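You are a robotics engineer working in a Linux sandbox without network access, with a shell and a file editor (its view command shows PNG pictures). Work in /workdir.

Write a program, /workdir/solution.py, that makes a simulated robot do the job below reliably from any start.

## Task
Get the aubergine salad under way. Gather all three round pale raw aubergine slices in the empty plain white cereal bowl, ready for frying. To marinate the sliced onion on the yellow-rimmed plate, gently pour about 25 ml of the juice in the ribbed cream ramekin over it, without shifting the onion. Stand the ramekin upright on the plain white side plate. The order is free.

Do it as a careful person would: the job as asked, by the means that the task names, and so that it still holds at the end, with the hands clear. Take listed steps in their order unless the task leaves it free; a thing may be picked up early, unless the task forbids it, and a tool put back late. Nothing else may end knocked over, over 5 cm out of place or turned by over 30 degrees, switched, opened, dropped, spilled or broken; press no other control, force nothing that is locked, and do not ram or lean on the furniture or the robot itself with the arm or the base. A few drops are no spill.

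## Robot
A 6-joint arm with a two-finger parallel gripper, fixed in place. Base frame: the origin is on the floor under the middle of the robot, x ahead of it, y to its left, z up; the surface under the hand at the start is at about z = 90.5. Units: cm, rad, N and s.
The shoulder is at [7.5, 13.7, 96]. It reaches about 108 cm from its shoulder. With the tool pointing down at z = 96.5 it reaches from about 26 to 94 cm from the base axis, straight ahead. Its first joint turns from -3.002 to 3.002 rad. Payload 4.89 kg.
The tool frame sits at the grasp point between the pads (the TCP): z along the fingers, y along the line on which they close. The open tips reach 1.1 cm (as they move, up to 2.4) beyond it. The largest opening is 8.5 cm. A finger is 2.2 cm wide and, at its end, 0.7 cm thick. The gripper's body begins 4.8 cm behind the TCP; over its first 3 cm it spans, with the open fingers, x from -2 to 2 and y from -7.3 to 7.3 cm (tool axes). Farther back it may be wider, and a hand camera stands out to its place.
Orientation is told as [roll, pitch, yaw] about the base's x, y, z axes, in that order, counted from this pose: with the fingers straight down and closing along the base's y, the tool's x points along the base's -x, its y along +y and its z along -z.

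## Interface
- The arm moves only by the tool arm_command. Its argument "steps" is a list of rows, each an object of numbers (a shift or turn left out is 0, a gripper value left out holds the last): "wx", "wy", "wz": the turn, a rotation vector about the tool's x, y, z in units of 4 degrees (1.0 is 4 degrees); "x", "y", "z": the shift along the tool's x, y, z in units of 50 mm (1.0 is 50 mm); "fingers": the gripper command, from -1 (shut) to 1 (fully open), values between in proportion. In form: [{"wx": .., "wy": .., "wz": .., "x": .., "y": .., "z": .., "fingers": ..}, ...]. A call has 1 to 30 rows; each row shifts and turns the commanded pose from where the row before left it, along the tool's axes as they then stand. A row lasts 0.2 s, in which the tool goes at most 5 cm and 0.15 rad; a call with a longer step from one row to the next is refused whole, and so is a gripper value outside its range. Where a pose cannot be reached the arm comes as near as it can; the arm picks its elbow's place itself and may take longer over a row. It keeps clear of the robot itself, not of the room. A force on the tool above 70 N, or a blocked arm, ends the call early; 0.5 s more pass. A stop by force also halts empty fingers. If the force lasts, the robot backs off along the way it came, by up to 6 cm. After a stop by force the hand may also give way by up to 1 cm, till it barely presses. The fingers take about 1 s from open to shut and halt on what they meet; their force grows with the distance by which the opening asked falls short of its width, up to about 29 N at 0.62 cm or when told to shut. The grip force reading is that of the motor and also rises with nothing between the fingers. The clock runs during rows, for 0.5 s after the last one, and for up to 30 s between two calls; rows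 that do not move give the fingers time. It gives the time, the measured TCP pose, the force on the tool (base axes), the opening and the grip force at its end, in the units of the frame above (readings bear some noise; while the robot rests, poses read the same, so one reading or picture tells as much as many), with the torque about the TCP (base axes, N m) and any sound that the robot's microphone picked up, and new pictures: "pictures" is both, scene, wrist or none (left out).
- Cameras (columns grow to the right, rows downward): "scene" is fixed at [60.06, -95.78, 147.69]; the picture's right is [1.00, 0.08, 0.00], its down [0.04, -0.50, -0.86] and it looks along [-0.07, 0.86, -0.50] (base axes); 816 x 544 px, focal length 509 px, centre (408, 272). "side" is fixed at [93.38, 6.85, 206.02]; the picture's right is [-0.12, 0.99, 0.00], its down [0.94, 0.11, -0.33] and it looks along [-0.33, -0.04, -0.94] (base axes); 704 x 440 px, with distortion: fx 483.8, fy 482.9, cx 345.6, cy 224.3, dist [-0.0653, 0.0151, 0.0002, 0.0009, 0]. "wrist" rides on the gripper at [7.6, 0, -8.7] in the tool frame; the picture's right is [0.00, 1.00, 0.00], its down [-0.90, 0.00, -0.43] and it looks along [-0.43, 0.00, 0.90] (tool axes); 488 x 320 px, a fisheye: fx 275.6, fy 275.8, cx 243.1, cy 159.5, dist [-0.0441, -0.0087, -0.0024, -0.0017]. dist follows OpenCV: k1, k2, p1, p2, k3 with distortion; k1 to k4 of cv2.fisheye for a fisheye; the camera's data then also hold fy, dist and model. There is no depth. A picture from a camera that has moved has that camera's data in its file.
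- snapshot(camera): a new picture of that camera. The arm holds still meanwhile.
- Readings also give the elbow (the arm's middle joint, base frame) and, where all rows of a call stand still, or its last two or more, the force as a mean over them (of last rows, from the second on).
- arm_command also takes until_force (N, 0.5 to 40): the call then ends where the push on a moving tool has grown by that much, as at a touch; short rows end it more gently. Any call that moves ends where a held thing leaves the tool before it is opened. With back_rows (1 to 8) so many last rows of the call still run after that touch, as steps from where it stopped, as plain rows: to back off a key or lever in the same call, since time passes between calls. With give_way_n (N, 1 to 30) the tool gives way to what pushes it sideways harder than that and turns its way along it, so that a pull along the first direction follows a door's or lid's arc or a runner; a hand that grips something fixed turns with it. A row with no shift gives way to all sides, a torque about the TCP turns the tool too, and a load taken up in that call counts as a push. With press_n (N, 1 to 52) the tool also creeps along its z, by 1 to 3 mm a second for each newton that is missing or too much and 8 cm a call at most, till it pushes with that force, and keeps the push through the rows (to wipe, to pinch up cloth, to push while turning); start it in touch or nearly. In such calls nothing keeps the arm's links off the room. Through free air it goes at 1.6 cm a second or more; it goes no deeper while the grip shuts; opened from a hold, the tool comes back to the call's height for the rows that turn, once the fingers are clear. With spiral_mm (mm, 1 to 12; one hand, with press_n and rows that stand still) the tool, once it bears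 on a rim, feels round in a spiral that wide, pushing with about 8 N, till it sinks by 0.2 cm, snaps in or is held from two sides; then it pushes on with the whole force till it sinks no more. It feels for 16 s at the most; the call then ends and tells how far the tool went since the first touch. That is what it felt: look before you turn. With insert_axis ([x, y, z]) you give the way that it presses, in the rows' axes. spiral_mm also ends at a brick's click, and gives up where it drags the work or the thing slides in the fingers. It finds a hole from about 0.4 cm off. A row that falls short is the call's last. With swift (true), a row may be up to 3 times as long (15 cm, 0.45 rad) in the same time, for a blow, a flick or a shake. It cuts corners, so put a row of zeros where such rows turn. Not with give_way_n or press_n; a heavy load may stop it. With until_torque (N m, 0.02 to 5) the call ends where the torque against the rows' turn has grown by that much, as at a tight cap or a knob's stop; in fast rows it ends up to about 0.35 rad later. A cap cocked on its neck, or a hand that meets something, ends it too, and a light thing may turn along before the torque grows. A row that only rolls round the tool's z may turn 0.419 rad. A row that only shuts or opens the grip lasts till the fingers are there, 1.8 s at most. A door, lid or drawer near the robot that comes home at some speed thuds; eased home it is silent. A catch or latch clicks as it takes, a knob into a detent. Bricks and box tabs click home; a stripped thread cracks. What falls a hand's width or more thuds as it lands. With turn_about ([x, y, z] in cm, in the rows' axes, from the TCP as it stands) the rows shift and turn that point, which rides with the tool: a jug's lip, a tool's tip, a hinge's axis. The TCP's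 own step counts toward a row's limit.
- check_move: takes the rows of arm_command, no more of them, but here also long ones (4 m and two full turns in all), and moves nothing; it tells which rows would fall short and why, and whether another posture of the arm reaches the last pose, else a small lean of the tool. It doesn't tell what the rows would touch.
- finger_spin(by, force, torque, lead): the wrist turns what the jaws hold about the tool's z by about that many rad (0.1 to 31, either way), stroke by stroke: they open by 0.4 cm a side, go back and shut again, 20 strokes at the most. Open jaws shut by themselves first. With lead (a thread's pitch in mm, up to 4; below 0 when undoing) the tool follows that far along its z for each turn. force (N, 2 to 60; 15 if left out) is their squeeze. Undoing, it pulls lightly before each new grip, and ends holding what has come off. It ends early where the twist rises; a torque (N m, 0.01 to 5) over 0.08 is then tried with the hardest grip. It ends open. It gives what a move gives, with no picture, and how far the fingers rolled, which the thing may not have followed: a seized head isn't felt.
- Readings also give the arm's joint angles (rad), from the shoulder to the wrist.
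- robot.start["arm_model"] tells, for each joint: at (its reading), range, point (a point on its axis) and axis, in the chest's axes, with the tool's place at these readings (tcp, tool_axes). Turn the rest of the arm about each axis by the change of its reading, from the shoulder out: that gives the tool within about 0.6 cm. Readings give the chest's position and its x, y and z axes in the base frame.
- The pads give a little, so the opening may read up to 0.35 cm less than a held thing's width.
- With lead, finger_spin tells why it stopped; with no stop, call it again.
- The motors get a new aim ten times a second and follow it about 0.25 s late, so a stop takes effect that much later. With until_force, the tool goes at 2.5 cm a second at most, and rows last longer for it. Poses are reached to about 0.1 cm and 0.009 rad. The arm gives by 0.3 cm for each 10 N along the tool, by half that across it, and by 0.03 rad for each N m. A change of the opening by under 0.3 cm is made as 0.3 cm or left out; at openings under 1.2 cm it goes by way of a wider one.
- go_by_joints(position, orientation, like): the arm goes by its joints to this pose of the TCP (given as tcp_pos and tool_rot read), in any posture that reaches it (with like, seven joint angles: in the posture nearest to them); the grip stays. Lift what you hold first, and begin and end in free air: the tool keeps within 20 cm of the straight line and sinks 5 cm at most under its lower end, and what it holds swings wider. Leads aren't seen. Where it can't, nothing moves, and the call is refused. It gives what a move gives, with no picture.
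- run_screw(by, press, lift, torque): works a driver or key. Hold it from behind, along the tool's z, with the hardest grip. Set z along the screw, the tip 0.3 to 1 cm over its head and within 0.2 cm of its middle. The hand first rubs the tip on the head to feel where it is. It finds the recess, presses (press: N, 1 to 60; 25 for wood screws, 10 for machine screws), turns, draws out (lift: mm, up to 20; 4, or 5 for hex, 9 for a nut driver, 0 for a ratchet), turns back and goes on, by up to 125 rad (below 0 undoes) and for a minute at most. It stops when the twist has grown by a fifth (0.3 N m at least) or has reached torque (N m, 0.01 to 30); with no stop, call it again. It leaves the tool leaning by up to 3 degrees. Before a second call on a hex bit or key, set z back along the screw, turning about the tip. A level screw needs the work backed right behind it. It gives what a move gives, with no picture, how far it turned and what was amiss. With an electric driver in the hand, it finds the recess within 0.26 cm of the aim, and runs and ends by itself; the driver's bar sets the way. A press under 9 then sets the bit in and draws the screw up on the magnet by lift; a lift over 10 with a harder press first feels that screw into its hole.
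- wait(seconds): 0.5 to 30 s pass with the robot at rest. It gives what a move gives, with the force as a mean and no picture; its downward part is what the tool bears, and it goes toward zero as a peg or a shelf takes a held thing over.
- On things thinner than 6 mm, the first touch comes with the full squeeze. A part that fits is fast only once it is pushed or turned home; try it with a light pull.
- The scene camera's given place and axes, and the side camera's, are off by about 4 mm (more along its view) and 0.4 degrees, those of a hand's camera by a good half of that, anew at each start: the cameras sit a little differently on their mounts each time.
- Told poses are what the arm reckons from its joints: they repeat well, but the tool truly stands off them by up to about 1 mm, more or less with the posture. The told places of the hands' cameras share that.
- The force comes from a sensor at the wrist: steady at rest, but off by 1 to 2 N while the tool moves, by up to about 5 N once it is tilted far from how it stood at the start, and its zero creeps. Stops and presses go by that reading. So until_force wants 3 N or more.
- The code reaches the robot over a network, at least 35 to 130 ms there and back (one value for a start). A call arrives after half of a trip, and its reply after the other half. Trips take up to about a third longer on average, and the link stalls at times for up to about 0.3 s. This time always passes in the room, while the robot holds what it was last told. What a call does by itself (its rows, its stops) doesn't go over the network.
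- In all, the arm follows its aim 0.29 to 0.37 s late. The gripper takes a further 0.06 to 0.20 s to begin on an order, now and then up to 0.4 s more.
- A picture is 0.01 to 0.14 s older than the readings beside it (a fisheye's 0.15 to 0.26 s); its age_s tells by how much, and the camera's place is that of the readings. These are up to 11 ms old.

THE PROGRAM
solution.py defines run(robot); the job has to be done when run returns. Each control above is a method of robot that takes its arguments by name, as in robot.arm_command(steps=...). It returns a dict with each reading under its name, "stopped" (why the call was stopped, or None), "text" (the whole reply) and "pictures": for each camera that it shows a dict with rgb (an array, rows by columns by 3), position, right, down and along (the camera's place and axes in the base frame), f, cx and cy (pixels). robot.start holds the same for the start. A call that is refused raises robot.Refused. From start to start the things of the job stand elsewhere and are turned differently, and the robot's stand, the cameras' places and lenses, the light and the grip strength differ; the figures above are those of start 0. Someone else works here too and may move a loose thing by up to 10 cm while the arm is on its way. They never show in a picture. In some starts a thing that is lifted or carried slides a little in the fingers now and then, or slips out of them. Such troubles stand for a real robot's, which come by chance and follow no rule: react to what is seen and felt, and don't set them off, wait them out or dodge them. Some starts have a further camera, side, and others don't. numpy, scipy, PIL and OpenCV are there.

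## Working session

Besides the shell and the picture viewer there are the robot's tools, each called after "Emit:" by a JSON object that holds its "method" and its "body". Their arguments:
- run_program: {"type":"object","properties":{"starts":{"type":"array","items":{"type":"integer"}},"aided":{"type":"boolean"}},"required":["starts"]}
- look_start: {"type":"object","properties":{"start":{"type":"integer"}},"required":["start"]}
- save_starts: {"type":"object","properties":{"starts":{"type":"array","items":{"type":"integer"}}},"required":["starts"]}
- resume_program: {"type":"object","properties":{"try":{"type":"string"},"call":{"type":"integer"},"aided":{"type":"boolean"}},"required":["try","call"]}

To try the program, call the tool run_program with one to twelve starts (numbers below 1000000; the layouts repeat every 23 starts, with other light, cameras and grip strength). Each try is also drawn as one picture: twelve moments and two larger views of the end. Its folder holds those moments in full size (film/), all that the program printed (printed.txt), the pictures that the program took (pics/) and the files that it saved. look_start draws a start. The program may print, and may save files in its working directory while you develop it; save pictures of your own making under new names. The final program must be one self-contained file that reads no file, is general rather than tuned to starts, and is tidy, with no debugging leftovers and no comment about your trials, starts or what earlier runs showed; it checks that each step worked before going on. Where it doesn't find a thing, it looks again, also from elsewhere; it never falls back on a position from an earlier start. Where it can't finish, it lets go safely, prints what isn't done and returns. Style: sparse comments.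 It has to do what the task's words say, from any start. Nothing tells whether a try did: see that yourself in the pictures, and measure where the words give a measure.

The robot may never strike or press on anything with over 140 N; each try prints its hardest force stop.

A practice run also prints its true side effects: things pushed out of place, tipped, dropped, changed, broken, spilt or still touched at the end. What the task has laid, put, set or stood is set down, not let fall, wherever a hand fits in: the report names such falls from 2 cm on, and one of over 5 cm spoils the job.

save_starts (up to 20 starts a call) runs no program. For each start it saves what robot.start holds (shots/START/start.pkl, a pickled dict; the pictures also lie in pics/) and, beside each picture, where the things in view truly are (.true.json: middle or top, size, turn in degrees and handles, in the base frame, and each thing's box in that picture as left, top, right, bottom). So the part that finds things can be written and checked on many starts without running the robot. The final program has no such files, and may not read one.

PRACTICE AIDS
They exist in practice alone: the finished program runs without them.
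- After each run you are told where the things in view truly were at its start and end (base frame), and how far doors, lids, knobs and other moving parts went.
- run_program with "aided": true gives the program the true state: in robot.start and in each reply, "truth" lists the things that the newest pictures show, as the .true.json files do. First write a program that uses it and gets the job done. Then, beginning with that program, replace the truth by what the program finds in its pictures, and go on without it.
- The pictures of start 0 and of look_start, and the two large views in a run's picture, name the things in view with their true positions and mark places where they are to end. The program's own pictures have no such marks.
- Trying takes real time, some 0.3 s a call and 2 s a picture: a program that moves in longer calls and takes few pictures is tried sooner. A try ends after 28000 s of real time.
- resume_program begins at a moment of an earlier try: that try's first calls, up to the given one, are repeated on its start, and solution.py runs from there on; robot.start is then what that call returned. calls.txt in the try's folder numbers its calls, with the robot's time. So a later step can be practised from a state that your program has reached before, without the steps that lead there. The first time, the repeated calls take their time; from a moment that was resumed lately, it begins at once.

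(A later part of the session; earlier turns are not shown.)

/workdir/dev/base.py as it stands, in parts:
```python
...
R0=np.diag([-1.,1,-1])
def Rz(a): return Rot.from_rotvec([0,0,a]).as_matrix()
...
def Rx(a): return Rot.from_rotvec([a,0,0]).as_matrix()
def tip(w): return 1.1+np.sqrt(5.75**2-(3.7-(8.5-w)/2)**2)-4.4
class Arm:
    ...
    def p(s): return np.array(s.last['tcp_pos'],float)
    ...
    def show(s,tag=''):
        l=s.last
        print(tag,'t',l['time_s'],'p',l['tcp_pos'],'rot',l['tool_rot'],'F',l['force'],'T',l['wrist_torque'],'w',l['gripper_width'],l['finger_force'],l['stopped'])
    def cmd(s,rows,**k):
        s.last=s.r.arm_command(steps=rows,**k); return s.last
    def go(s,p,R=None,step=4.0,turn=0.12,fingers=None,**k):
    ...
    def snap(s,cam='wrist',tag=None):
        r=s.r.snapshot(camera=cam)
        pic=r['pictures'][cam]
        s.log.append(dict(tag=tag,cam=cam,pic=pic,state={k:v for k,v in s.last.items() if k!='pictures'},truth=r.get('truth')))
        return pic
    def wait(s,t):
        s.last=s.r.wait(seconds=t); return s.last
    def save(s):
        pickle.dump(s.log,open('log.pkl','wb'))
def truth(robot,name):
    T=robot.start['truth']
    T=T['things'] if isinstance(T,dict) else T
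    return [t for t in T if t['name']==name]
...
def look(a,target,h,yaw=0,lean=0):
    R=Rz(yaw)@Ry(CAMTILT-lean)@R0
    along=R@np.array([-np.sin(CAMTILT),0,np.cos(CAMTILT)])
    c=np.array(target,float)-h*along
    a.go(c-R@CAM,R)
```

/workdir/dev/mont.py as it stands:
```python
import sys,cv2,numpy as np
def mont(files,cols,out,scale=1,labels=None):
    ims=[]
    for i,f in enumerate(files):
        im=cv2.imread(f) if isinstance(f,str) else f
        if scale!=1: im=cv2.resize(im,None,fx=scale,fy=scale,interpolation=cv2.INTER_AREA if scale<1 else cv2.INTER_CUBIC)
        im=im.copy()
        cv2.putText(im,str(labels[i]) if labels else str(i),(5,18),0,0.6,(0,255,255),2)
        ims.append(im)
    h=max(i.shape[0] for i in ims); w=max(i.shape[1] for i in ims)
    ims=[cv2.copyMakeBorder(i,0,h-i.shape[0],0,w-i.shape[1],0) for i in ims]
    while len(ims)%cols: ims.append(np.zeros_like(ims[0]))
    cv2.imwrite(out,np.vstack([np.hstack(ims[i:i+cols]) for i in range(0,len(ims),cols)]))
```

View /workdir/dev/a.png

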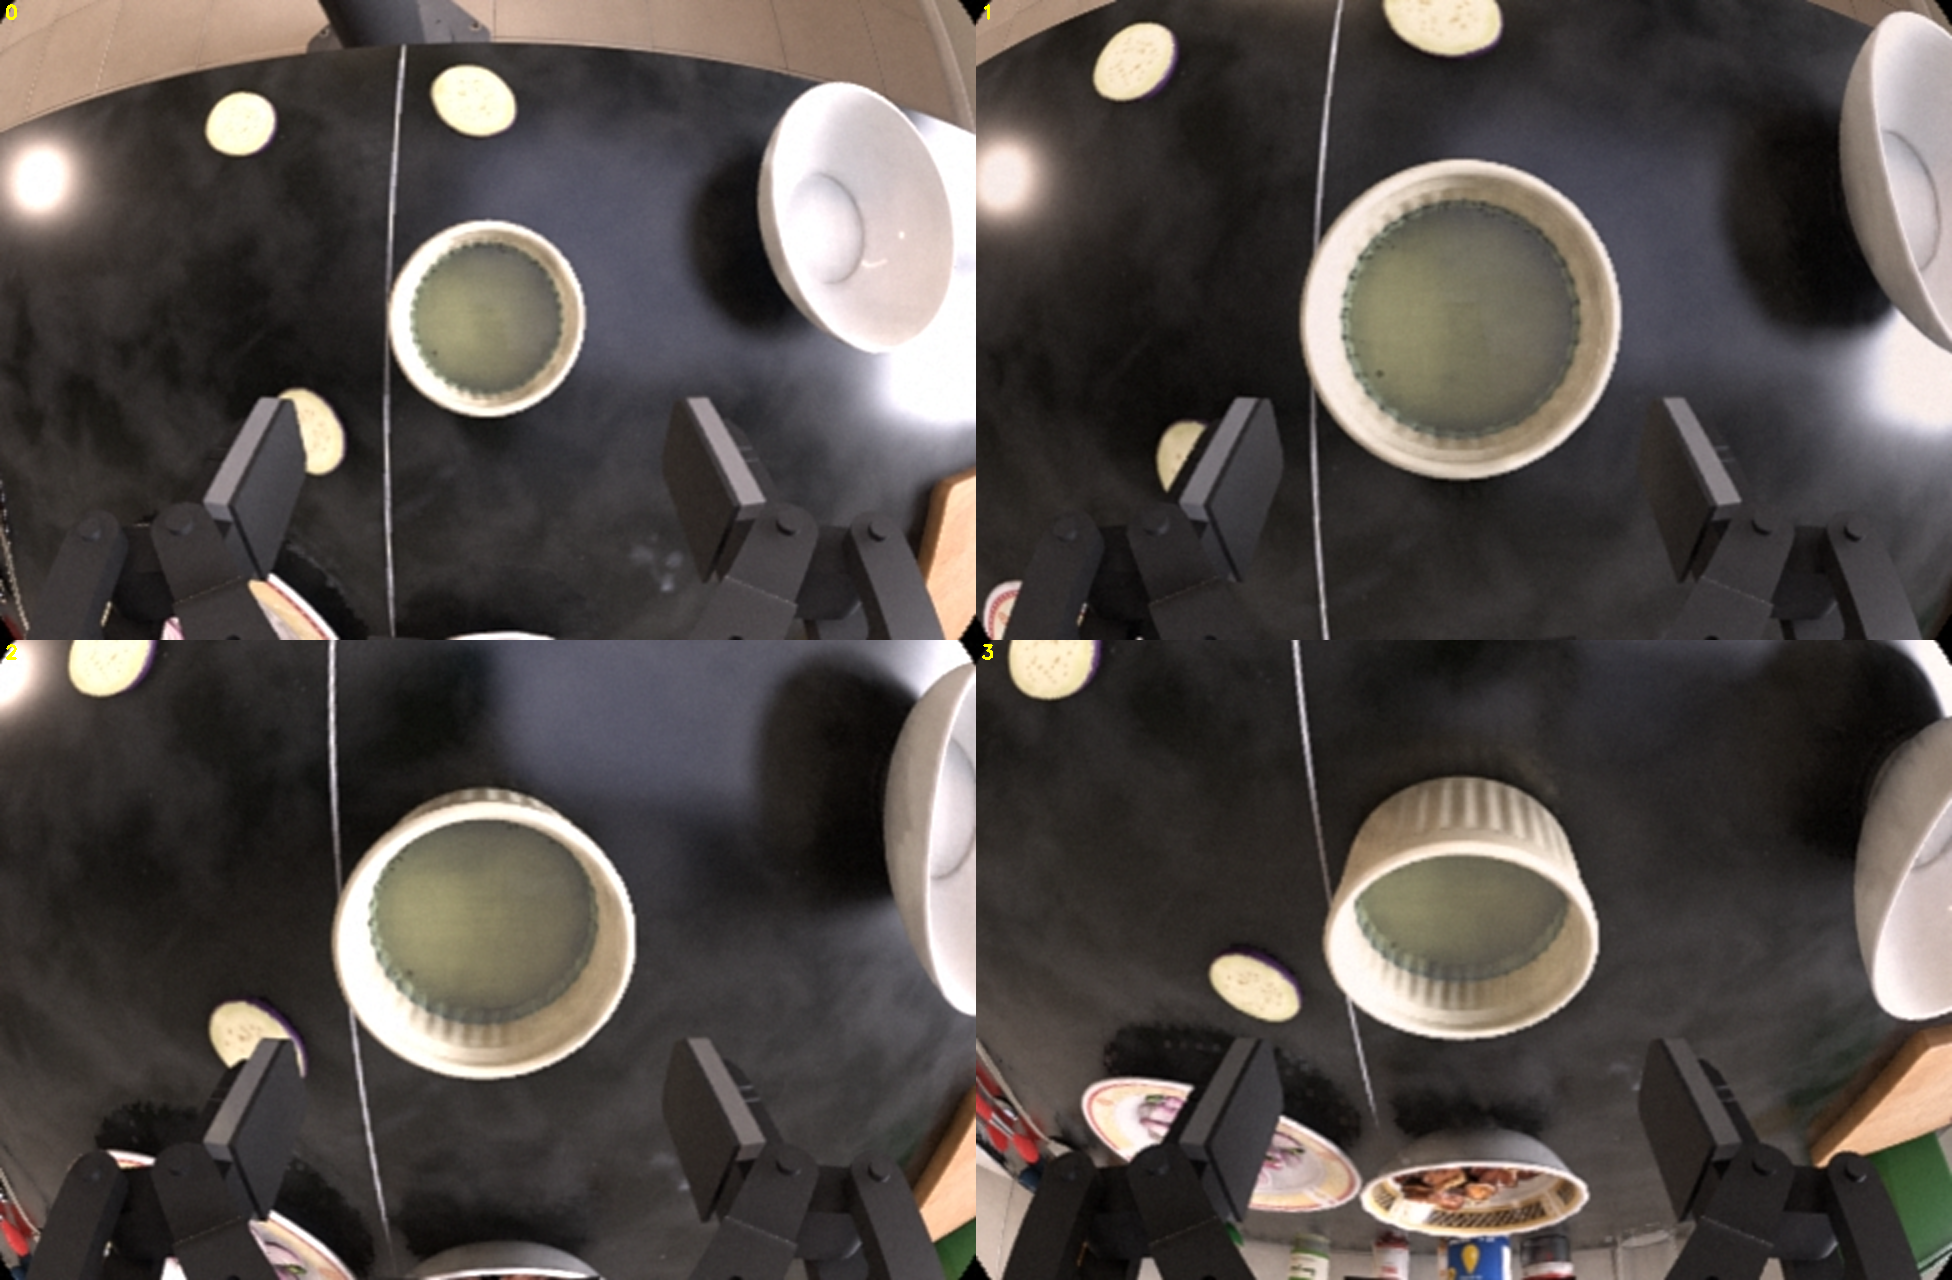

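View /workdir/dev/b.png

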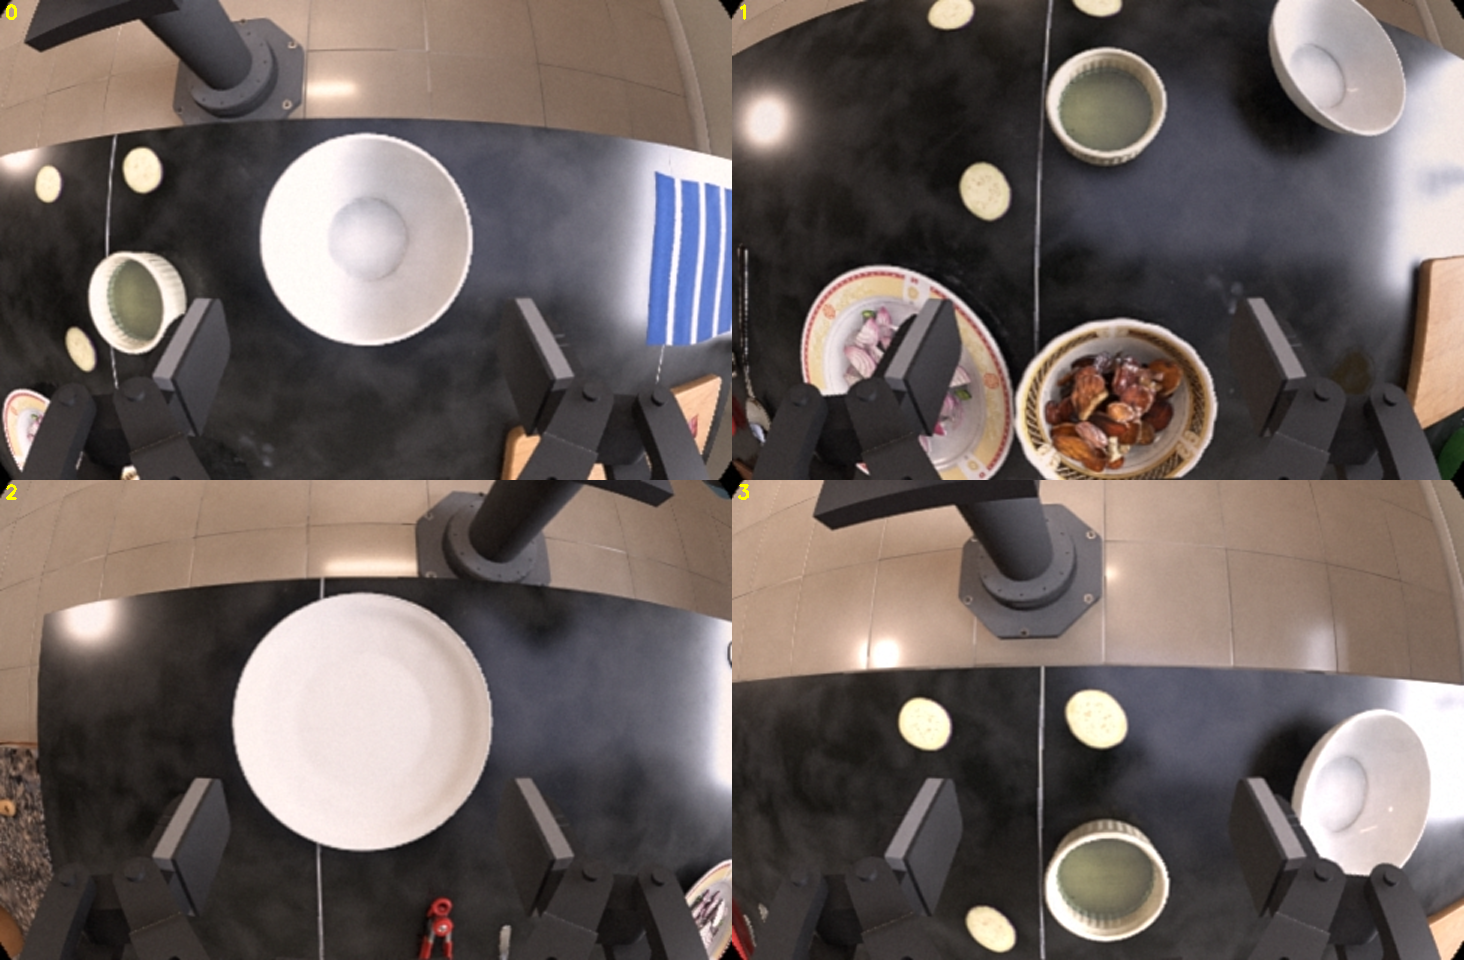

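```bash
cd /workdir; cat > dev/cam.py <<'E'
import numpy as np, cv2
from scipy.ndimage import map_coordinates
def project(pic,P):
    d=np.asarray(P,float)-pic['position']
    x,y,z=d@pic['right'],d@pic['down'],d@pic['along']
    fy=pic.get('fy',pic['f']); k=pic.get('dist')
    if pic.get('model')=='fisheye':
        r=np.hypot(x,y)+1e-9; t=np.arctan2(r,z); t2=t*t
        s=t*(1+t2*(k[0]+t2*(k[1]+t2*(k[2]+t2*k[3]))))/r
        a,b=x*s,y*s
    else:
        a,b=x/z,y/z
        if k is not None:
            r2=a*a+b*b; s=1+r2*(k[0]+r2*(k[1]+r2*k[4]))
            a,b=a*s+2*k[2]*a*b+k[3]*(r2+2*a*a),b*s+k[2]*(r2+2*b*b)+2*k[3]*a*b
    return np.stack([pic['f']*a+pic['cx'],fy*b+pic['cy']],-1)
def sample(pic,P,img=None):
    uv=project(pic,P).astype(np.float32)
    img=pic['rgb'] if img is None else img
    return cv2.remap(img,uv[...,0],uv[...,1],cv2.INTER_CUBIC)
def ortho(pic,c,z,half,res):
    g=np.arange(-half,half+1e-6,res)
    X,Y=np.meshgrid(c[0]+g,c[1]+g,indexing='ij')
    return sample(pic,np.stack([X,Y,np.full_like(X,z)],-1))
E
cat > dev/t1.py <<'E'
import sys,pickle; sys.path.insert(0,'dev')
from cam import *; from mont import mont
L=pickle.load(open('runs/003_start0/log.pkl','rb'))
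ims=[]
for z in (95.1,92.8):
  for l in L[:4]:
    im=ortho(l['pic'],(58.5,21.8),z,6,0.025)[...,::-1].copy()
    for r in (3.7,4.0,4.45): cv2.circle(im,(240,240),int(r/0.025),(0,0,255),1)
    ims.append(im)
mont(ims,4,'dev/a.png')
E
python3 dev/t1.py
```

```text
(no output)
```

View /workdir/dev/a.png

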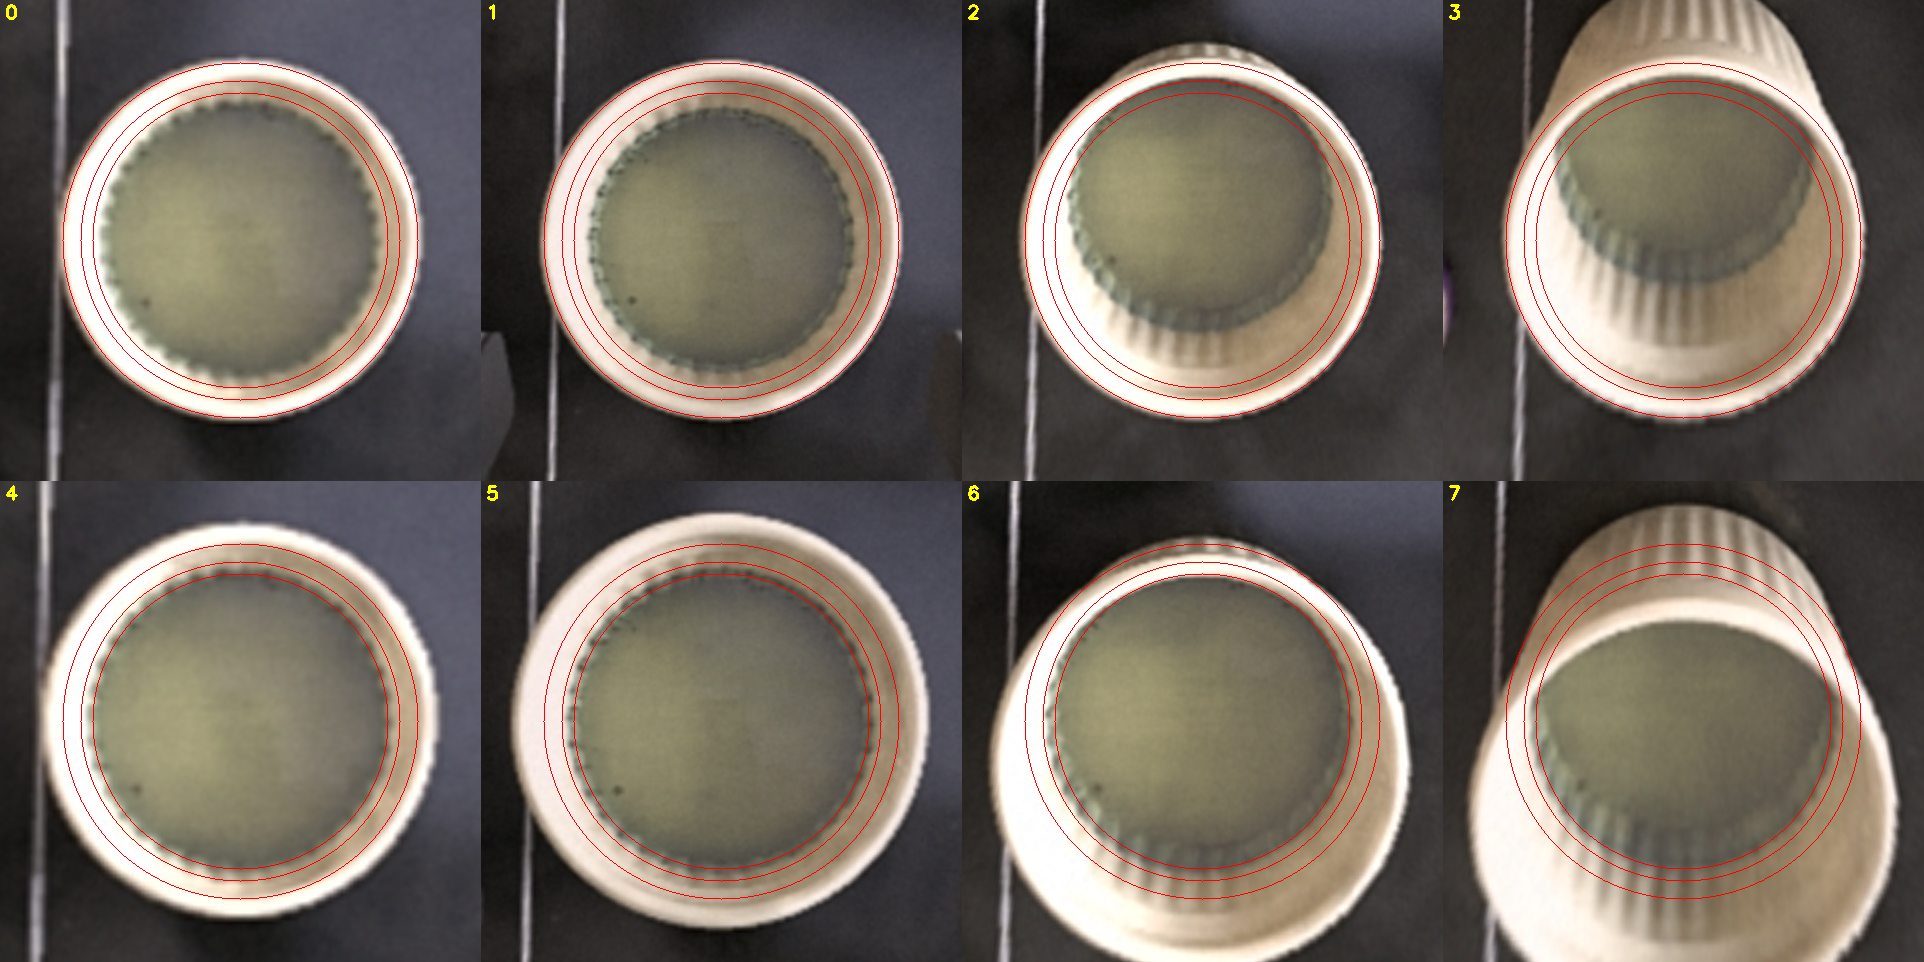

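```bash
cd /workdir; cat > dev/e2.py <<'E'
def F(w): return float(np.clip(w/4.25-1,-1,1))
def grip(a,w,n=1):
    a.cmd([dict(fingers=F(w))]+[dict(x=0.)]*n)
def run(robot):
    a=Arm(robot)
    bowl=np.array(truth(robot,'cereal bowl')[0]['centre'])
    a.go([50,8,120],R0)
    r=robot.arm_command(steps=[dict(x=-1.)]*12); print(r['text'])
    a.last=r
    a.go([50,8,120],R0)
    for i,(s,sq) in enumerate(zip(truth(robot,'raw aubergine slice'),(0.15,0.35,0.8))):
        c=s['centre']; yaw=np.radians((s['yaw']+90)%180-90)
        R=Rz(yaw)@R0
        a.go([c[0],c[1],104],R,fingers=F(5.6)); a.show('above'); a.snap(tag='above')
        a.go([c[0],c[1],90.5+tip(5.6)+0.8],R); a.show('low'); a.snap(tag='low')
        a.go([c[0],c[1],90.5+tip(5.6)-0.4],R,step=0.08,until_force=4); a.show('touch'); print(a.last['text'])
        a.wait(0.5); a.show('rest'); print('tip',tip(a.last['gripper_width']), a.p[2]-tip(a.last['gripper_width']))
        a.go([c[0],c[1],90.5+tip(4.1)+0.1],R); a.show('up')
        grip(a,s['size'][1]-sq,3); a.show('grip')
        a.go([c[0],c[1],104],R,step=2); a.show('lift'); a.snap(tag='lift')
        a.go([bowl[0],bowl[1],104],R); a.show('over'); a.snap(tag='over')
        a.go([bowl[0],bowl[1],96.5],R,step=2); a.show('in')
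        a.go([bowl[0],bowl[1],93],R,step=0.12,until_force=4); a.show('touch'); a.snap(tag='touch')
        a.go(a.p+[0,0,0.15],R)
        grip(a,4.9,2); a.show('open')
        a.go([bowl[0],bowl[1],106],R,step=2); a.show('out'); a.snap(tag='out')
    a.save()
E
cat dev/base.py dev/e2.py > solution.py
```

```text
(no output)
```

Emit:
{"method": "run_program", "body": {"starts": [0], "aided": true}}

```text
start 0: the program ran to its end; ended at 88 s after 60 calls; force stops 0; side effects: none; picture: runs/004_start0/film.png
truly, at the start (base frame, cm): raw aubergine slice middle [46.2, 21.0, 90.8], turned 56.0 degrees; cereal bowl middle [52.8, 42.7, 93.9], turned -66.0 degrees; raw aubergine slice middle [64.9, 11.7, 90.8], turned -143.0 degrees; raw aubergine slice middle [46.7, 6.7, 90.8], turned -112.0 degrees; ramekin middle [58.5, 21.8, 92.8], turned 179.0 degrees; yellow-rimmed plate middle [82.8, 2.8, 91.8], turned -90.0 degrees; side plate middle [54.1, -40.0, 91.5], turned 138.0 degrees
truly, at the end (base frame, cm): raw aubergine slice middle [52.8, 42.8, 91.6], turned 59.0 degrees; cereal bowl middle [52.8, 42.7, 93.9], turned -66.0 degrees; raw aubergine slice middle [52.9, 42.7, 92.1], turned -143.0 degrees; raw aubergine slice middle [52.8, 42.7, 92.7], turned -113.0 degrees; ramekin middle [58.5, 21.8, 92.8], turned 179.0 degrees; yellow-rimmed plate middle [82.8, 2.8, 91.8], turned -90.0 degrees; side plate middle [54.1, -40.0, 91.5], turned 138.0 degrees; fried aubergine slice middle [79.8, 26.5, 93.3], turned -52.0 degrees; fried aubergine strip middle [79.4, 24.8, 93.2], turned -106.0 degrees; fried aubergine strip middle [80.4, 25.4, 93.3], turned -119.0 degrees; fried aubergine slice middle [80.0, 23.7, 93.0], turned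 167.0 degrees; fried aubergine slice middle [81.6, 26.7, 92.1], turned -68.0 degrees; fried aubergine strip middle [81.6, 25.5, 92.7], turned 2.0 degrees; fried aubergine slice middle [79.0, 21.6, 92.3], turned -44.0 degrees; fried aubergine slice middle [81.9, 24.2, 93.6], turned -13.0 degrees; fried aubergine slice middle [79.7, 20.5, 93.4], turned -90.0 degrees
truly, parts that move: top drawer slides from 0 (shut) to 475 (open) mm: 0 at the start, 0 to 0 on the way, 0 at the end
4.21] rot [0.0, -0.002, 0.646] F [-0.4, -0.2, -0.5] T [0.01, -0.03, 0.02] w 4.88 0.0 None
out t 61.1 p [52.76, 42.71, 106.0] rot [0.0, -0.002, 0.646] F [-0.6, -0.3, -0.3] T [0.03, -0.08, -0.03] w 4.88 0.1 None
above t 63.9 p [46.61, 6.72, 104.01] rot [0.002, -0.002, 1.185] F [-0.6, -0.1, 0.2] T [0.0, -0.07, 0.0] w 5.6 0.0 None
low t 65.3 p [46.7, 6.65, 93.33] rot [0.002, 0.001, 1.183] F [0.1, 0.4, 0.6] T [-0.07, 0.01, 0.0] w 5.6 0.0 None
touch t 68.8 p [46.7, 6.65, 92.51] rot [0.0, 0.0, 1.183] F [0.0, -0.2, 0.4] T [0.02, -0.02, 0.01] w 5.6 0.1 stopped in row 14: the force on the tool changed by as much as was asked; the commanded pose now lies on the row's line, as far along as the tool got
time_s: 68.8
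tcp_pos: [46.7, 6.65, 92.51]
tool_rot: [0.0, 0.0, 1.183]
force: [0.0, -0.2, 0.4]
wrist_torque: [0.02, -0.02, 0.01]
gripper_width: 5.6
finger_force: 0.1
joint angles: [-0.169, -0.087, 0.0, 2.243, 2.155, 1.571, -1.353]
elbow: [2.5, 1.3, 138.31]
joints allow a turn about the tool's z of: [4.363, -1.571]
chest position: [-0.0, -0.01, 95.99]
chest axes: [[1.0, 0.0, 0.0], [0.0, 1.0, 0.0], [0.0, 0.0, 1.0]]
stopped in row 14: the force on the tool changed by as much as was asked; the commanded pose now lies on the row's line, as far along as the tool got
rest t 69.9 p [46.7, 6.65, 92.52] rot [0.0, 0.001, 1.183] F [-0.3, -0.6, 0.8] T [0.09, -0.04, 0.02] w 5.6 0.1 None
tip 1.9915026221291807 90.52849737787082
up t 70.8 p [46.68, 6.75, 92.83] rot [0.0, 0.002, 1.194] F [-0.5, 0.2, 0.3] T [-0.03, -0.07, -0.02] w 5.6 0.1 None
grip t 72.7 p [46.69, 6.75, 92.88] rot [0.0, 0.002, 1.192] F [-0.5, 0.2, 0.7] T [-0.02, -0.07, -0.02] w 3.6 11.8 None
lift t 74.6 p [46.6, 6.76, 103.96] rot [-0.003, 0.0, 1.183] F [-0.2, 0.3, 0.0] T [-0.06, -0.03, -0.02] w 3.6 12.5 None
over t 77.5 p [52.7, 42.68, 103.89] rot [0.0, 0.0, 1.194] F [-0.2, 0.0, -0.2] T [-0.01, -0.02, -0.01] w 3.6 12.8 None
in t 79.0 p [52.79, 42.68, 96.45] rot [0.0, 0.0, 1.185] F [-0.4, -0.4, 0.0] T [0.07, -0.05, 0.0] w 3.6 12.6 None
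touch t 83.4 p [52.81, 42.69, 94.69] rot [0.0, 0.0, 1.185] F [-0.1, -0.1, 2.1] T [0.02, -0.03, 0.01] w 3.6 12.4 stopped in row 19: the force on the tool changed by as much as was asked; the commanded pose now lies on the row's line, as far along as the tool got
open t 86.1 p [52.83, 42.68, 94.8] rot [0.0, 0.0, 1.185] F [-0.3, 0.0, -0.1] T [-0.02, -0.04, 0.0] w 4.92 0.1 None
out t 88.0 p [52.75, 42.65, 106.03] rot [0.0, 0.0, 1.185] F [-0.4, 0.1, -0.5] T [-0.01, -0.05, -0.01] w 4.92 0.1 None
```

```bash
cd /workdir; grep -vE '^(time_s|tcp_pos|tool_rot|force|wrist_t|gripper_w|finger_f|chest|elbow|joint)' runs/004_start0/printed.txt | cut -c1-260; cat > dev/showlog.py <<'E'
import sys,pickle; sys.path.insert(0,'/workdir/dev')
from mont import mont
L=pickle.load(open(sys.argv[1]+'/log.pkl','rb'))
idx=eval(sys.argv[2]) if len(sys.argv)>2 else range(len(L))
cols=int(sys.argv[3]) if len(sys.argv)>3 else 4
sc=float(sys.argv[4]) if len(sys.argv)>4 else 1
mont([L[i]['pic']['rgb'][...,::-1] for i in idx],cols,'/workdir/dev/a.png',sc,[f"{i} {L[i]['tag']}" for i in idx])
E
python3 dev/showlog.py runs/004_start0 '[0,1,2,3,4,5,8,10,11,14,16,17]' 4 0.85
```

```text
out of reach, approached as far as the arm can: row 7 (row 7: joint 3 at its end (1 is at the shoulder); short by 2.1 cm and 0.0 rad)
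above t 8.8 p [46.21, 21.05, 104.04] rot [0.001, 0.01, 0.974] F [0.4, 0.3, 0.2] T [-0.05, 0.05, 0.01] w 5.64 0.1 None
low t 10.1 p [46.24, 21.04, 93.31] rot [0.002, -0.003, 0.981] F [-0.2, 0.7, 0.2] T [-0.1, -0.03, 0.0] w 5.64 0.0 None
touch t 13.5 p [46.28, 21.06, 92.48] rot [0.0, -0.003, 0.981] F [-0.4, 0.2, 0.6] T [-0.02, -0.05, 0.01] w 5.64 0.3 stopped in row 14: the force on the tool changed by as much as was asked; the commanded pose now lies on the row's line, as far along as the tool
stopped in row 14: the force on the tool changed by as much as was asked; the commanded pose now lies on the row's line, as far along as the tool got
rest t 14.6 p [46.29, 21.06, 92.48] rot [0.0, -0.003, 0.981] F [-0.1, 0.0, 0.3] T [0.0, -0.01, 0.0] w 5.64 0.1 None
tip 1.9829537192748532 90.49704628072516
up t 15.5 p [46.2, 20.95, 92.9] rot [0.0, -0.005, 0.972] F [0.0, -0.1, 0.0] T [0.02, 0.01, 0.0] w 5.64 0.2 None
grip t 17.4 p [46.2, 20.96, 92.92] rot [0.0, -0.005, 0.972] F [0.1, -0.4, 0.2] T [0.07, 0.03, 0.0] w 4.08 1.0 None
lift t 19.3 p [46.21, 21.03, 103.97] rot [-0.002, 0.005, 0.981] F [-0.1, 0.1, 0.2] T [-0.02, -0.01, -0.03] w 4.08 1.0 None
over t 21.4 p [52.78, 42.69, 103.97] rot [-0.003, 0.0, 0.974] F [-0.4, -0.5, 0.0] T [0.09, -0.06, 0.01] w 4.08 0.9 None
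in t 23.0 p [52.84, 42.75, 96.52] rot [0.003, -0.003, 0.979] F [0.6, 0.1, 0.5] T [-0.02, 0.1, -0.01] w 4.08 0.9 None
touch t 29.4 p [52.79, 42.76, 93.54] rot [-0.002, 0.002, 0.979] F [-0.2, 0.3, 0.8] T [-0.02, -0.03, -0.01] w 4.08 1.0 stopped in row 29: the force on the tool changed by as much as was asked; the commanded pose now lies on the row's line, as far along as the t
open t 31.8 p [52.81, 42.75, 93.66] rot [-0.003, 0.002, 0.979] F [-0.4, 0.2, -0.3] T [-0.04, -0.06, -0.01] w 4.96 0.0 None
out t 33.9 p [52.78, 42.65, 106.02] rot [-0.003, 0.002, 0.979] F [-0.7, 0.1, -0.3] T [-0.01, -0.11, -0.04] w 4.96 0.0 None
above t 36.5 p [64.87, 11.57, 103.79] rot [0.007, 0.0, 0.646] F [-0.1, -0.3, 0.4] T [0.03, -0.01, -0.01] w 5.68 0.0 None
low t 37.9 p [64.91, 11.82, 93.3] rot [0.003, 0.0, 0.646] F [0.0, 0.3, 0.6] T [-0.05, -0.01, 0.0] w 5.64 0.0 None
touch t 41.4 p [64.93, 11.6, 92.49] rot [0.0, 0.0, 0.646] F [-0.7, 0.3, 0.5] T [-0.03, -0.08, 0.01] w 5.64 0.0 stopped in row 14: the force on the tool changed by as much as was asked; the commanded pose now lies on the row's line, as far along as the tool got
stopped in row 14: the force on the tool changed by as much as was asked; the commanded pose now lies on the row's line, as far along as the tool got
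rest t 42.4 p [64.93, 11.6, 92.49] rot [0.002, 0.0, 0.646] F [0.0, 0.2, 0.6] T [-0.05, 0.01, 0.0] w 5.68 0.0 None
tip 1.9743151214162395 90.51568487858376
up t 43.3 p [64.95, 11.73, 92.79] rot [0.002, 0.0, 0.646] F [-0.4, 0.2, -0.1] T [-0.02, -0.05, -0.01] w 5.68 0.0 None
grip t 45.2 p [64.95, 11.74, 92.8] rot [-0.007, 0.003, 0.646] F [-0.3, -0.2, 0.4] T [0.01, -0.02, 0.0] w 3.92 3.0 None
lift t 47.1 p [64.75, 11.67, 104.05] rot [0.0, -0.002, 0.646] F [-0.6, -0.4, -0.3] T [0.06, -0.06, -0.03] w 3.92 3.3 None
over t 49.9 p [52.88, 42.69, 104.06] rot [0.0, 0.0, 0.646] F [-0.2, -0.7, -0.2] T [0.1, -0.03, 0.0] w 3.92 2.6 None
in t 51.4 p [52.86, 42.71, 96.48] rot [0.002, 0.0, 0.646] F [0.0, -0.3, -0.3] T [0.04, 0.0, 0.0] w 3.92 3.2 None
touch t 56.8 p [52.91, 42.74, 93.96] rot [0.002, -0.002, 0.646] F [0.1, 0.2, 1.3] T [-0.06, -0.01, 0.0] w 3.96 8.4 stopped in row 24: the force on the tool changed by as much as was asked; the commanded pose now lies on the row's line, as far along as the tool
open t 59.2 p [52.9, 42.73, 94.21] rot [0.0, -0.002, 0.646] F [-0.4, -0.2, -0.5] T [0.01, -0.03, 0.02] w 4.88 0.0 None
out t 61.1 p [52.76, 42.71, 106.0] rot [0.0, -0.002, 0.646] F [-0.6, -0.3, -0.3] T [0.03, -0.08, -0.03] w 4.88 0.1 None
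above t 63.9 p [46.61, 6.72, 104.01] rot [0.002, -0.002, 1.185] F [-0.6, -0.1, 0.2] T [0.0, -0.07, 0.0] w 5.6 0.0 None
low t 65.3 p [46.7, 6.65, 93.33] rot [0.002, 0.001, 1.183] F [0.1, 0.4, 0.6] T [-0.07, 0.01, 0.0] w 5.6 0.0 None
touch t 68.8 p [46.7, 6.65, 92.51] rot [0.0, 0.0, 1.183] F [0.0, -0.2, 0.4] T [0.02, -0.02, 0.01] w 5.6 0.1 stopped in row 14: the force on the tool changed by as much as was asked; the commanded pose now lies on the row's line, as far along as the tool got
stopped in row 14: the force on the tool changed by as much as was asked; the commanded pose now lies on the row's line, as far along as the tool got
rest t 69.9 p [46.7, 6.65, 92.52] rot [0.0, 0.001, 1.183] F [-0.3, -0.6, 0.8] T [0.09, -0.04, 0.02] w 5.6 0.1 None
tip 1.9915026221291807 90.52849737787082
up t 70.8 p [46.68, 6.75, 92.83] rot [0.0, 0.002, 1.194] F [-0.5, 0.2, 0.3] T [-0.03, -0.07, -0.02] w 5.6 0.1 None
grip t 72.7 p [46.69, 6.75, 92.88] rot [0.0, 0.002, 1.192] F [-0.5, 0.2, 0.7] T [-0.02, -0.07, -0.02] w 3.6 11.8 None
lift t 74.6 p [46.6, 6.76, 103.96] rot [-0.003, 0.0, 1.183] F [-0.2, 0.3, 0.0] T [-0.06, -0.03, -0.02] w 3.6 12.5 None
over t 77.5 p [52.7, 42.68, 103.89] rot [0.0, 0.0, 1.194] F [-0.2, 0.0, -0.2] T [-0.01, -0.02, -0.01] w 3.6 12.8 None
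in t 79.0 p [52.79, 42.68, 96.45] rot [0.0, 0.0, 1.185] F [-0.4, -0.4, 0.0] T [0.07, -0.05, 0.0] w 3.6 12.6 None
touch t 83.4 p [52.81, 42.69, 94.69] rot [0.0, 0.0, 1.185] F [-0.1, -0.1, 2.1] T [0.02, -0.03, 0.01] w 3.6 12.4 stopped in row 19: the force on the tool changed by as much as was asked; the commanded pose now lies on the row's line, as far along as the tool go
open t 86.1 p [52.83, 42.68, 94.8] rot [0.0, 0.0, 1.185] F [-0.3, 0.0, -0.1] T [-0.02, -0.04, 0.0] w 4.92 0.1 None
out t 88.0 p [52.75, 42.65, 106.03] rot [0.0, 0.0, 1.185] F [-0.4, 0.1, -0.5] T [-0.01, -0.05, -0.01] w 4.92 0.1 None
```

View /workdir/dev/a.png

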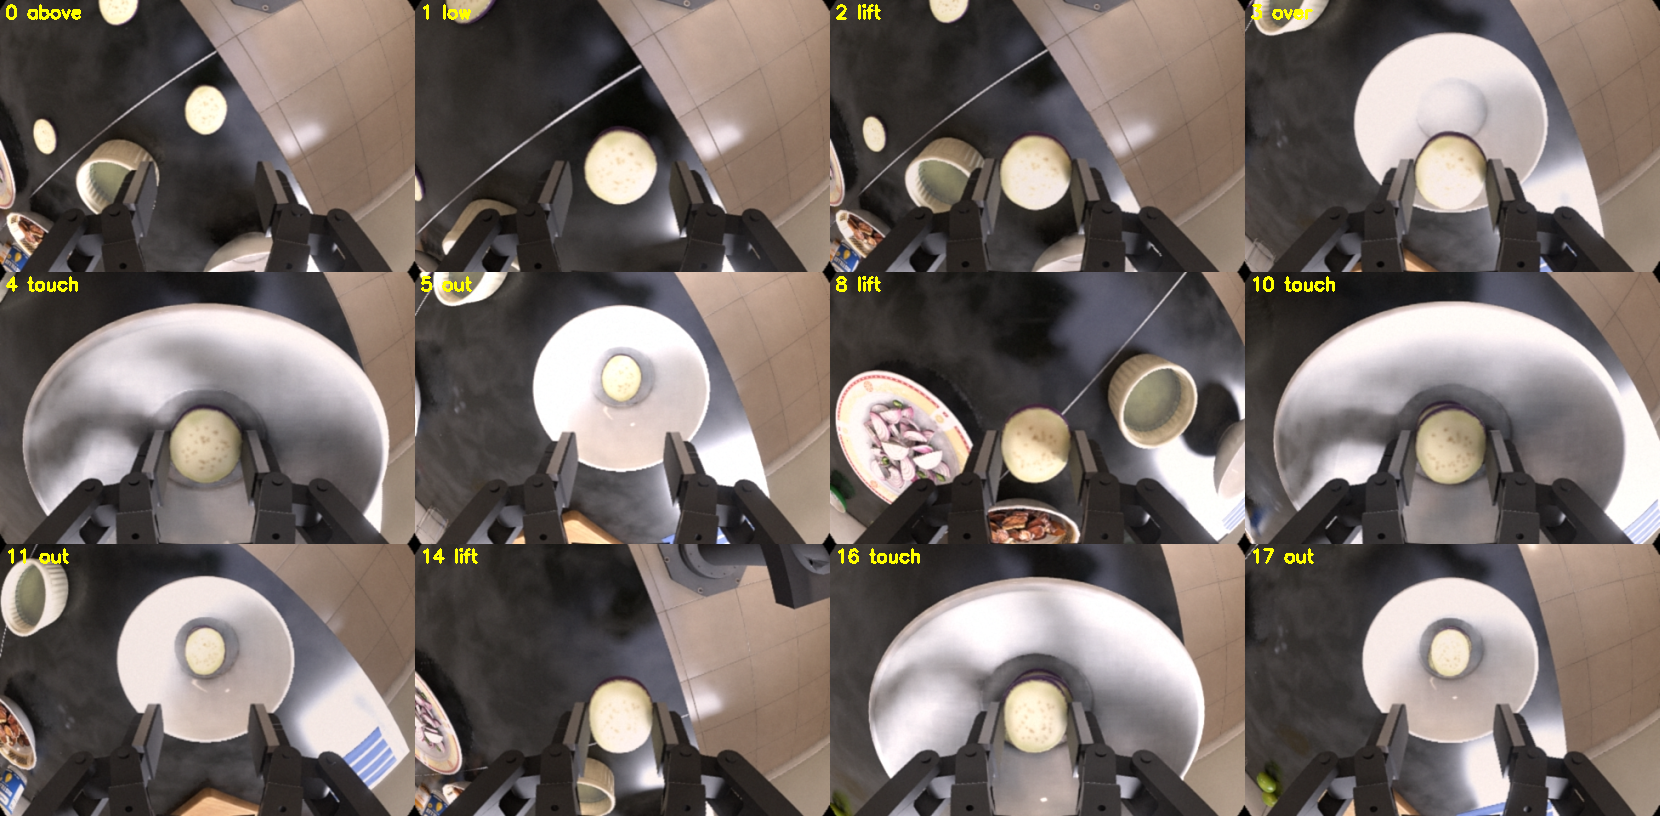

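```bash
cd /workdir; cat >> dev/base.py <<'E'
def F(w): return float(np.clip(w/4.25-1,-1,1))
def grip(a,w,n=1):
    a.cmd([dict(fingers=F(w))]+[dict(x=0.)]*n)
def follow(a,poses,**k):
    p,R=a.p,a.R; rows=[]
    for q,S in poses:
        d=R.T@(q-p)/5; w=Rot.from_matrix(R.T@S).as_rotvec()/np.radians(4)
        rows.append(dict(x=float(d[0]),y=float(d[1]),z=float(d[2]),wx=float(w[0]),wy=float(w[1]),wz=float(w[2])))
        p,R=q,S
    for i in range(0,len(rows),30):
        a.cmd(rows[i:i+30],**k)
        if a.last['stopped']: break
def weigh(a,t=20,tag=''):
    a.wait(1); a.wait(t); print('weigh',tag,a.last['time_s'],a.last['mean force'],a.last['wrist_torque']); return a.last['mean force']
E
cat > dev/e3.py <<'E'
def run(robot):
    a=Arm(robot)
    ram=np.array(truth(robot,'ramekin')[0]['centre']); pl=np.array(truth(robot,'yellow-rimmed plate')[0]['centre']); sp=np.array(truth(robot,'side plate')[0]['centre'])
    top=np.array([ram[0],ram[1],95.1])
    look(a,top,16,lean=0.45); a.snap(tag='level0')
    g=np.array([ram[0],ram[1]+4.15,95.7])
    a.go(g+[0,0,4],R0,fingers=F(2.2)); a.show('above'); a.snap(tag='above')
    for i in range(3): weigh(a,20,'empty')
    a.go(g,R0,step=0.4,until_force=5); a.show('down'); a.snap(tag='down')
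    grip(a,0,3); a.show('grip'); a.snap(tag='grip')
    a.go(g+[0,0,4],R0,step=0.5); a.show('lift'); a.snap(tag='lift')
    for i in range(3): weigh(a,20,'held')
    lip_t=np.array([0,-4.15-4.3,0.6])
    def pose(th):
        R=Rx(th)@R0
        lip=np.array([pl[0]-1,pl[1]+0.5,94.7+4.6*np.cos(th)])
        return lip-R@lip_t,R
    p,R=pose(0)
    a.go(p+[0,0,2],R,step=1.5); a.show('over'); a.go(p,R,step=1); a.snap(tag='over'); weigh(a,20,'0')
    cur=0
    for goal in (24,28,32,36,40,44):
        ths=list(np.arange(2,goal-6,2.))+list(np.arange(goal-6,goal+.01,0.5))
        follow(a,[pose(np.radians(t)) for t in ths]); a.show(f'tilt{goal}'); a.snap(tag=f'tilt{goal}')
        if goal in (36,40): a.snap('scene',tag=f'tilt{goal}')
        a.wait(6)
        a.snap(tag=f'held{goal}')
        follow(a,[pose(np.radians(t)) for t in np.arange(goal-2,-0.01,-2.)]); a.show('back')
        weigh(a,20,f'{goal}'); a.snap(tag=f'after{goal}')
    a.go(p+[0,0,2],R,step=1.5)
    q=np.array([sp[0],sp[1]+4.15,100.])
    a.go(q,R0,step=2); a.snap(tag='overplate')
    a.go(q-[0,0,4.5],R0,step=0.12,until_force=4); a.show('set'); a.snap(tag='set')
    grip(a,2.2,2); a.go(a.p+[0,0,6],R0,step=1); a.snap(tag='off')
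    look(a,[sp[0],sp[1],96],16,lean=0.45); a.snap(tag='level1')
    look(a,pl,25,lean=0.45); a.snap(tag='plate')
    a.save()
E
cat dev/base.py dev/e3.py > solution.py
```

```text
(no output)
```

Emit:
{"method": "run_program", "body": {"starts": [0], "aided": true}}

```text
start 0: the program ran to its end; ended at 429 s after 90 calls; force stops 0; side effects: none; picture: runs/005_start0/film.png
truly, at the start (base frame, cm): raw aubergine slice middle [46.2, 21.0, 90.8], turned 56.0 degrees; cereal bowl middle [52.8, 42.7, 93.9], turned -66.0 degrees; raw aubergine slice middle [64.9, 11.7, 90.8], turned -143.0 degrees; raw aubergine slice middle [46.7, 6.7, 90.8], turned -112.0 degrees; ramekin middle [58.5, 21.8, 92.8], turned 179.0 degrees; yellow-rimmed plate middle [82.8, 2.8, 91.8], turned -90.0 degrees; side plate middle [54.1, -40.0, 91.5], turned 138.0 degrees
truly, at the end (base frame, cm): raw aubergine slice middle [46.2, 21.0, 90.8], turned 56.0 degrees; cereal bowl middle [52.8, 42.7, 93.9], turned -66.0 degrees; raw aubergine slice middle [64.9, 11.7, 90.8], turned -143.0 degrees; raw aubergine slice middle [46.7, 6.7, 90.8], turned -112.0 degrees; ramekin middle [54.2, -39.7, 93.4], turned 179.0 degrees; yellow-rimmed plate middle [82.8, 2.8, 91.8], turned -90.0 degrees; side plate middle [54.1, -40.0, 91.5], turned 138.0 degrees; onion heart middle [80.8, 2.4, 92.5], turned -65.0 degrees; inner onion layer middle [81.2, 2.3, 92.6], turned -65.0 degrees; middle onion layer middle [81.5, 2.3, 92.6], turned -65.0 degrees; outer onion layer middle [81.7, 2.3, 92.6], turned -65.0 degrees; middle onion layer middle [78.4, 3.9, 92.0], turned 101.0 degrees; outer onion layer middle [78.2, 4.0, 92.0], turned 101.0 degrees; outer onion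 layer middle [81.2, 1.9, 91.8], turned 117.0 degrees; outer onion layer middle [80.5, -0.7, 92.1], turned 44.0 degrees; middle onion layer middle [79.8, 1.7, 91.7], turned -163.0 degrees
 F [-0.5, 0.6, -2.9] T [0.02, -0.05, -0.02] w 0.56 28.7 None
weigh held 99.7 [-0.61, 0.6, -2.82] [0.06, -0.07, -0.02]
weigh held 121.8 [-0.66, 0.63, -2.84] [-0.03, -0.1, -0.01]
weigh held 143.9 [-0.66, 0.59, -2.91] [0.03, -0.06, -0.01]
over t 148.4 p [81.93, 11.77, 101.88] rot [0.004, 0.0, 0.0] F [-0.2, -0.6, -2.6] T [0.18, -0.03, -0.01] w 0.56 27.9 None
weigh 0 171.7 [-0.01, -0.33, -2.54] [0.11, 0.01, 0.01]
tilt24 t 176.6 p [81.89, 10.72, 102.88] rot [0.424, 0.004, -0.002] F [-1.7, -0.1, -3.6] T [0.15, -0.21, -0.13] w 0.56 28.1 None
back t 186.4 p [81.8, 11.82, 99.87] rot [-0.003, -0.004, -0.002] F [-0.8, -0.5, -2.6] T [0.16, -0.11, 0.01] w 0.56 28.1 None
weigh 24 208.5 [-0.39, -0.49, -2.83] [0.18, -0.03, 0.01]
tilt28 t 213.9 p [81.85, 10.46, 103.31] rot [0.489, 0.004, 0.002] F [-1.3, 0.0, -3.8] T [0.14, -0.16, -0.11] w 0.56 27.9 None
back t 224.1 p [81.84, 11.76, 99.88] rot [0.002, -0.002, -0.003] F [-0.8, -0.1, -2.8] T [0.13, -0.1, 0.01] w 0.56 28.5 None
weigh 28 246.2 [-0.9, 0.06, -2.69] [0.12, -0.12, 0.01]
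tilt32 t 252.0 p [81.81, 10.14, 103.58] rot [0.553, 0.007, -0.004] F [-1.7, -0.1, -4.1] T [0.2, -0.21, -0.17] w 0.56 28.2 None
back t 262.6 p [81.82, 11.81, 99.93] rot [0.004, -0.005, 0.005] F [-0.7, -0.7, -2.4] T [0.19, -0.1, 0.0] w 0.56 28.2 None
weigh 32 284.7 [-0.68, -0.5, -2.7] [0.17, -0.09, 0.0]
tilt36 t 290.9 p [81.71, 9.68, 103.88] rot [0.628, 0.003, -0.003] F [-2.1, 0.0, -3.6] T [0.15, -0.23, -0.22] w 0.56 27.3 None
back t 301.9 p [81.86, 11.84, 99.91] rot [0.002, 0.0, 0.0] F [-0.8, 0.0, -2.5] T [0.1, -0.08, 0.0] w 0.56 28.0 None
weigh 36 324.0 [-0.61, 0.07, -2.46] [0.07, -0.1, 0.01]
tilt40 t 330.6 p [81.76, 9.38, 104.07] rot [0.693, 0.0, -0.002] F [-2.2, 0.4, -3.3] T [0.08, -0.21, -0.25] w 0.56 28.0 None
back t 342.1 p [81.87, 11.8, 99.94] rot [0.002, -0.002, 0.0] F [-1.3, -0.4, -2.0] T [0.14, -0.16, 0.0] w 0.56 27.8 None
weigh 40 364.2 [-1.09, -0.13, -2.13] [0.12, -0.11, 0.01]
tilt44 t 372.1 p [81.77, 9.01, 104.22] rot [0.77, 0.005, 0.002] F [-2.2, 0.4, -3.9] T [0.14, -0.23, -0.27] w 0.56 27.6 None
back t 383.9 p [81.85, 11.73, 99.89] rot [-0.005, -0.004, 0.004] F [-0.2, 0.1, -2.1] T [0.07, -0.02, 0.02] w 0.56 27.9 None
weigh 44 406.0 [-0.27, -0.12, -2.0] [0.09, -0.01, 0.03]
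set t 420.3 p [54.17, -35.7, 96.68] rot [-0.002, -0.003, -0.002] F [-0.2, 0.1, -1.5] T [0.05, -0.02, 0.0] w 0.56 28.2 stopped in row 30: the force on the tool changed by as much as was asked; the commanded pose now lies on the row's line, as far along as the tool got
```

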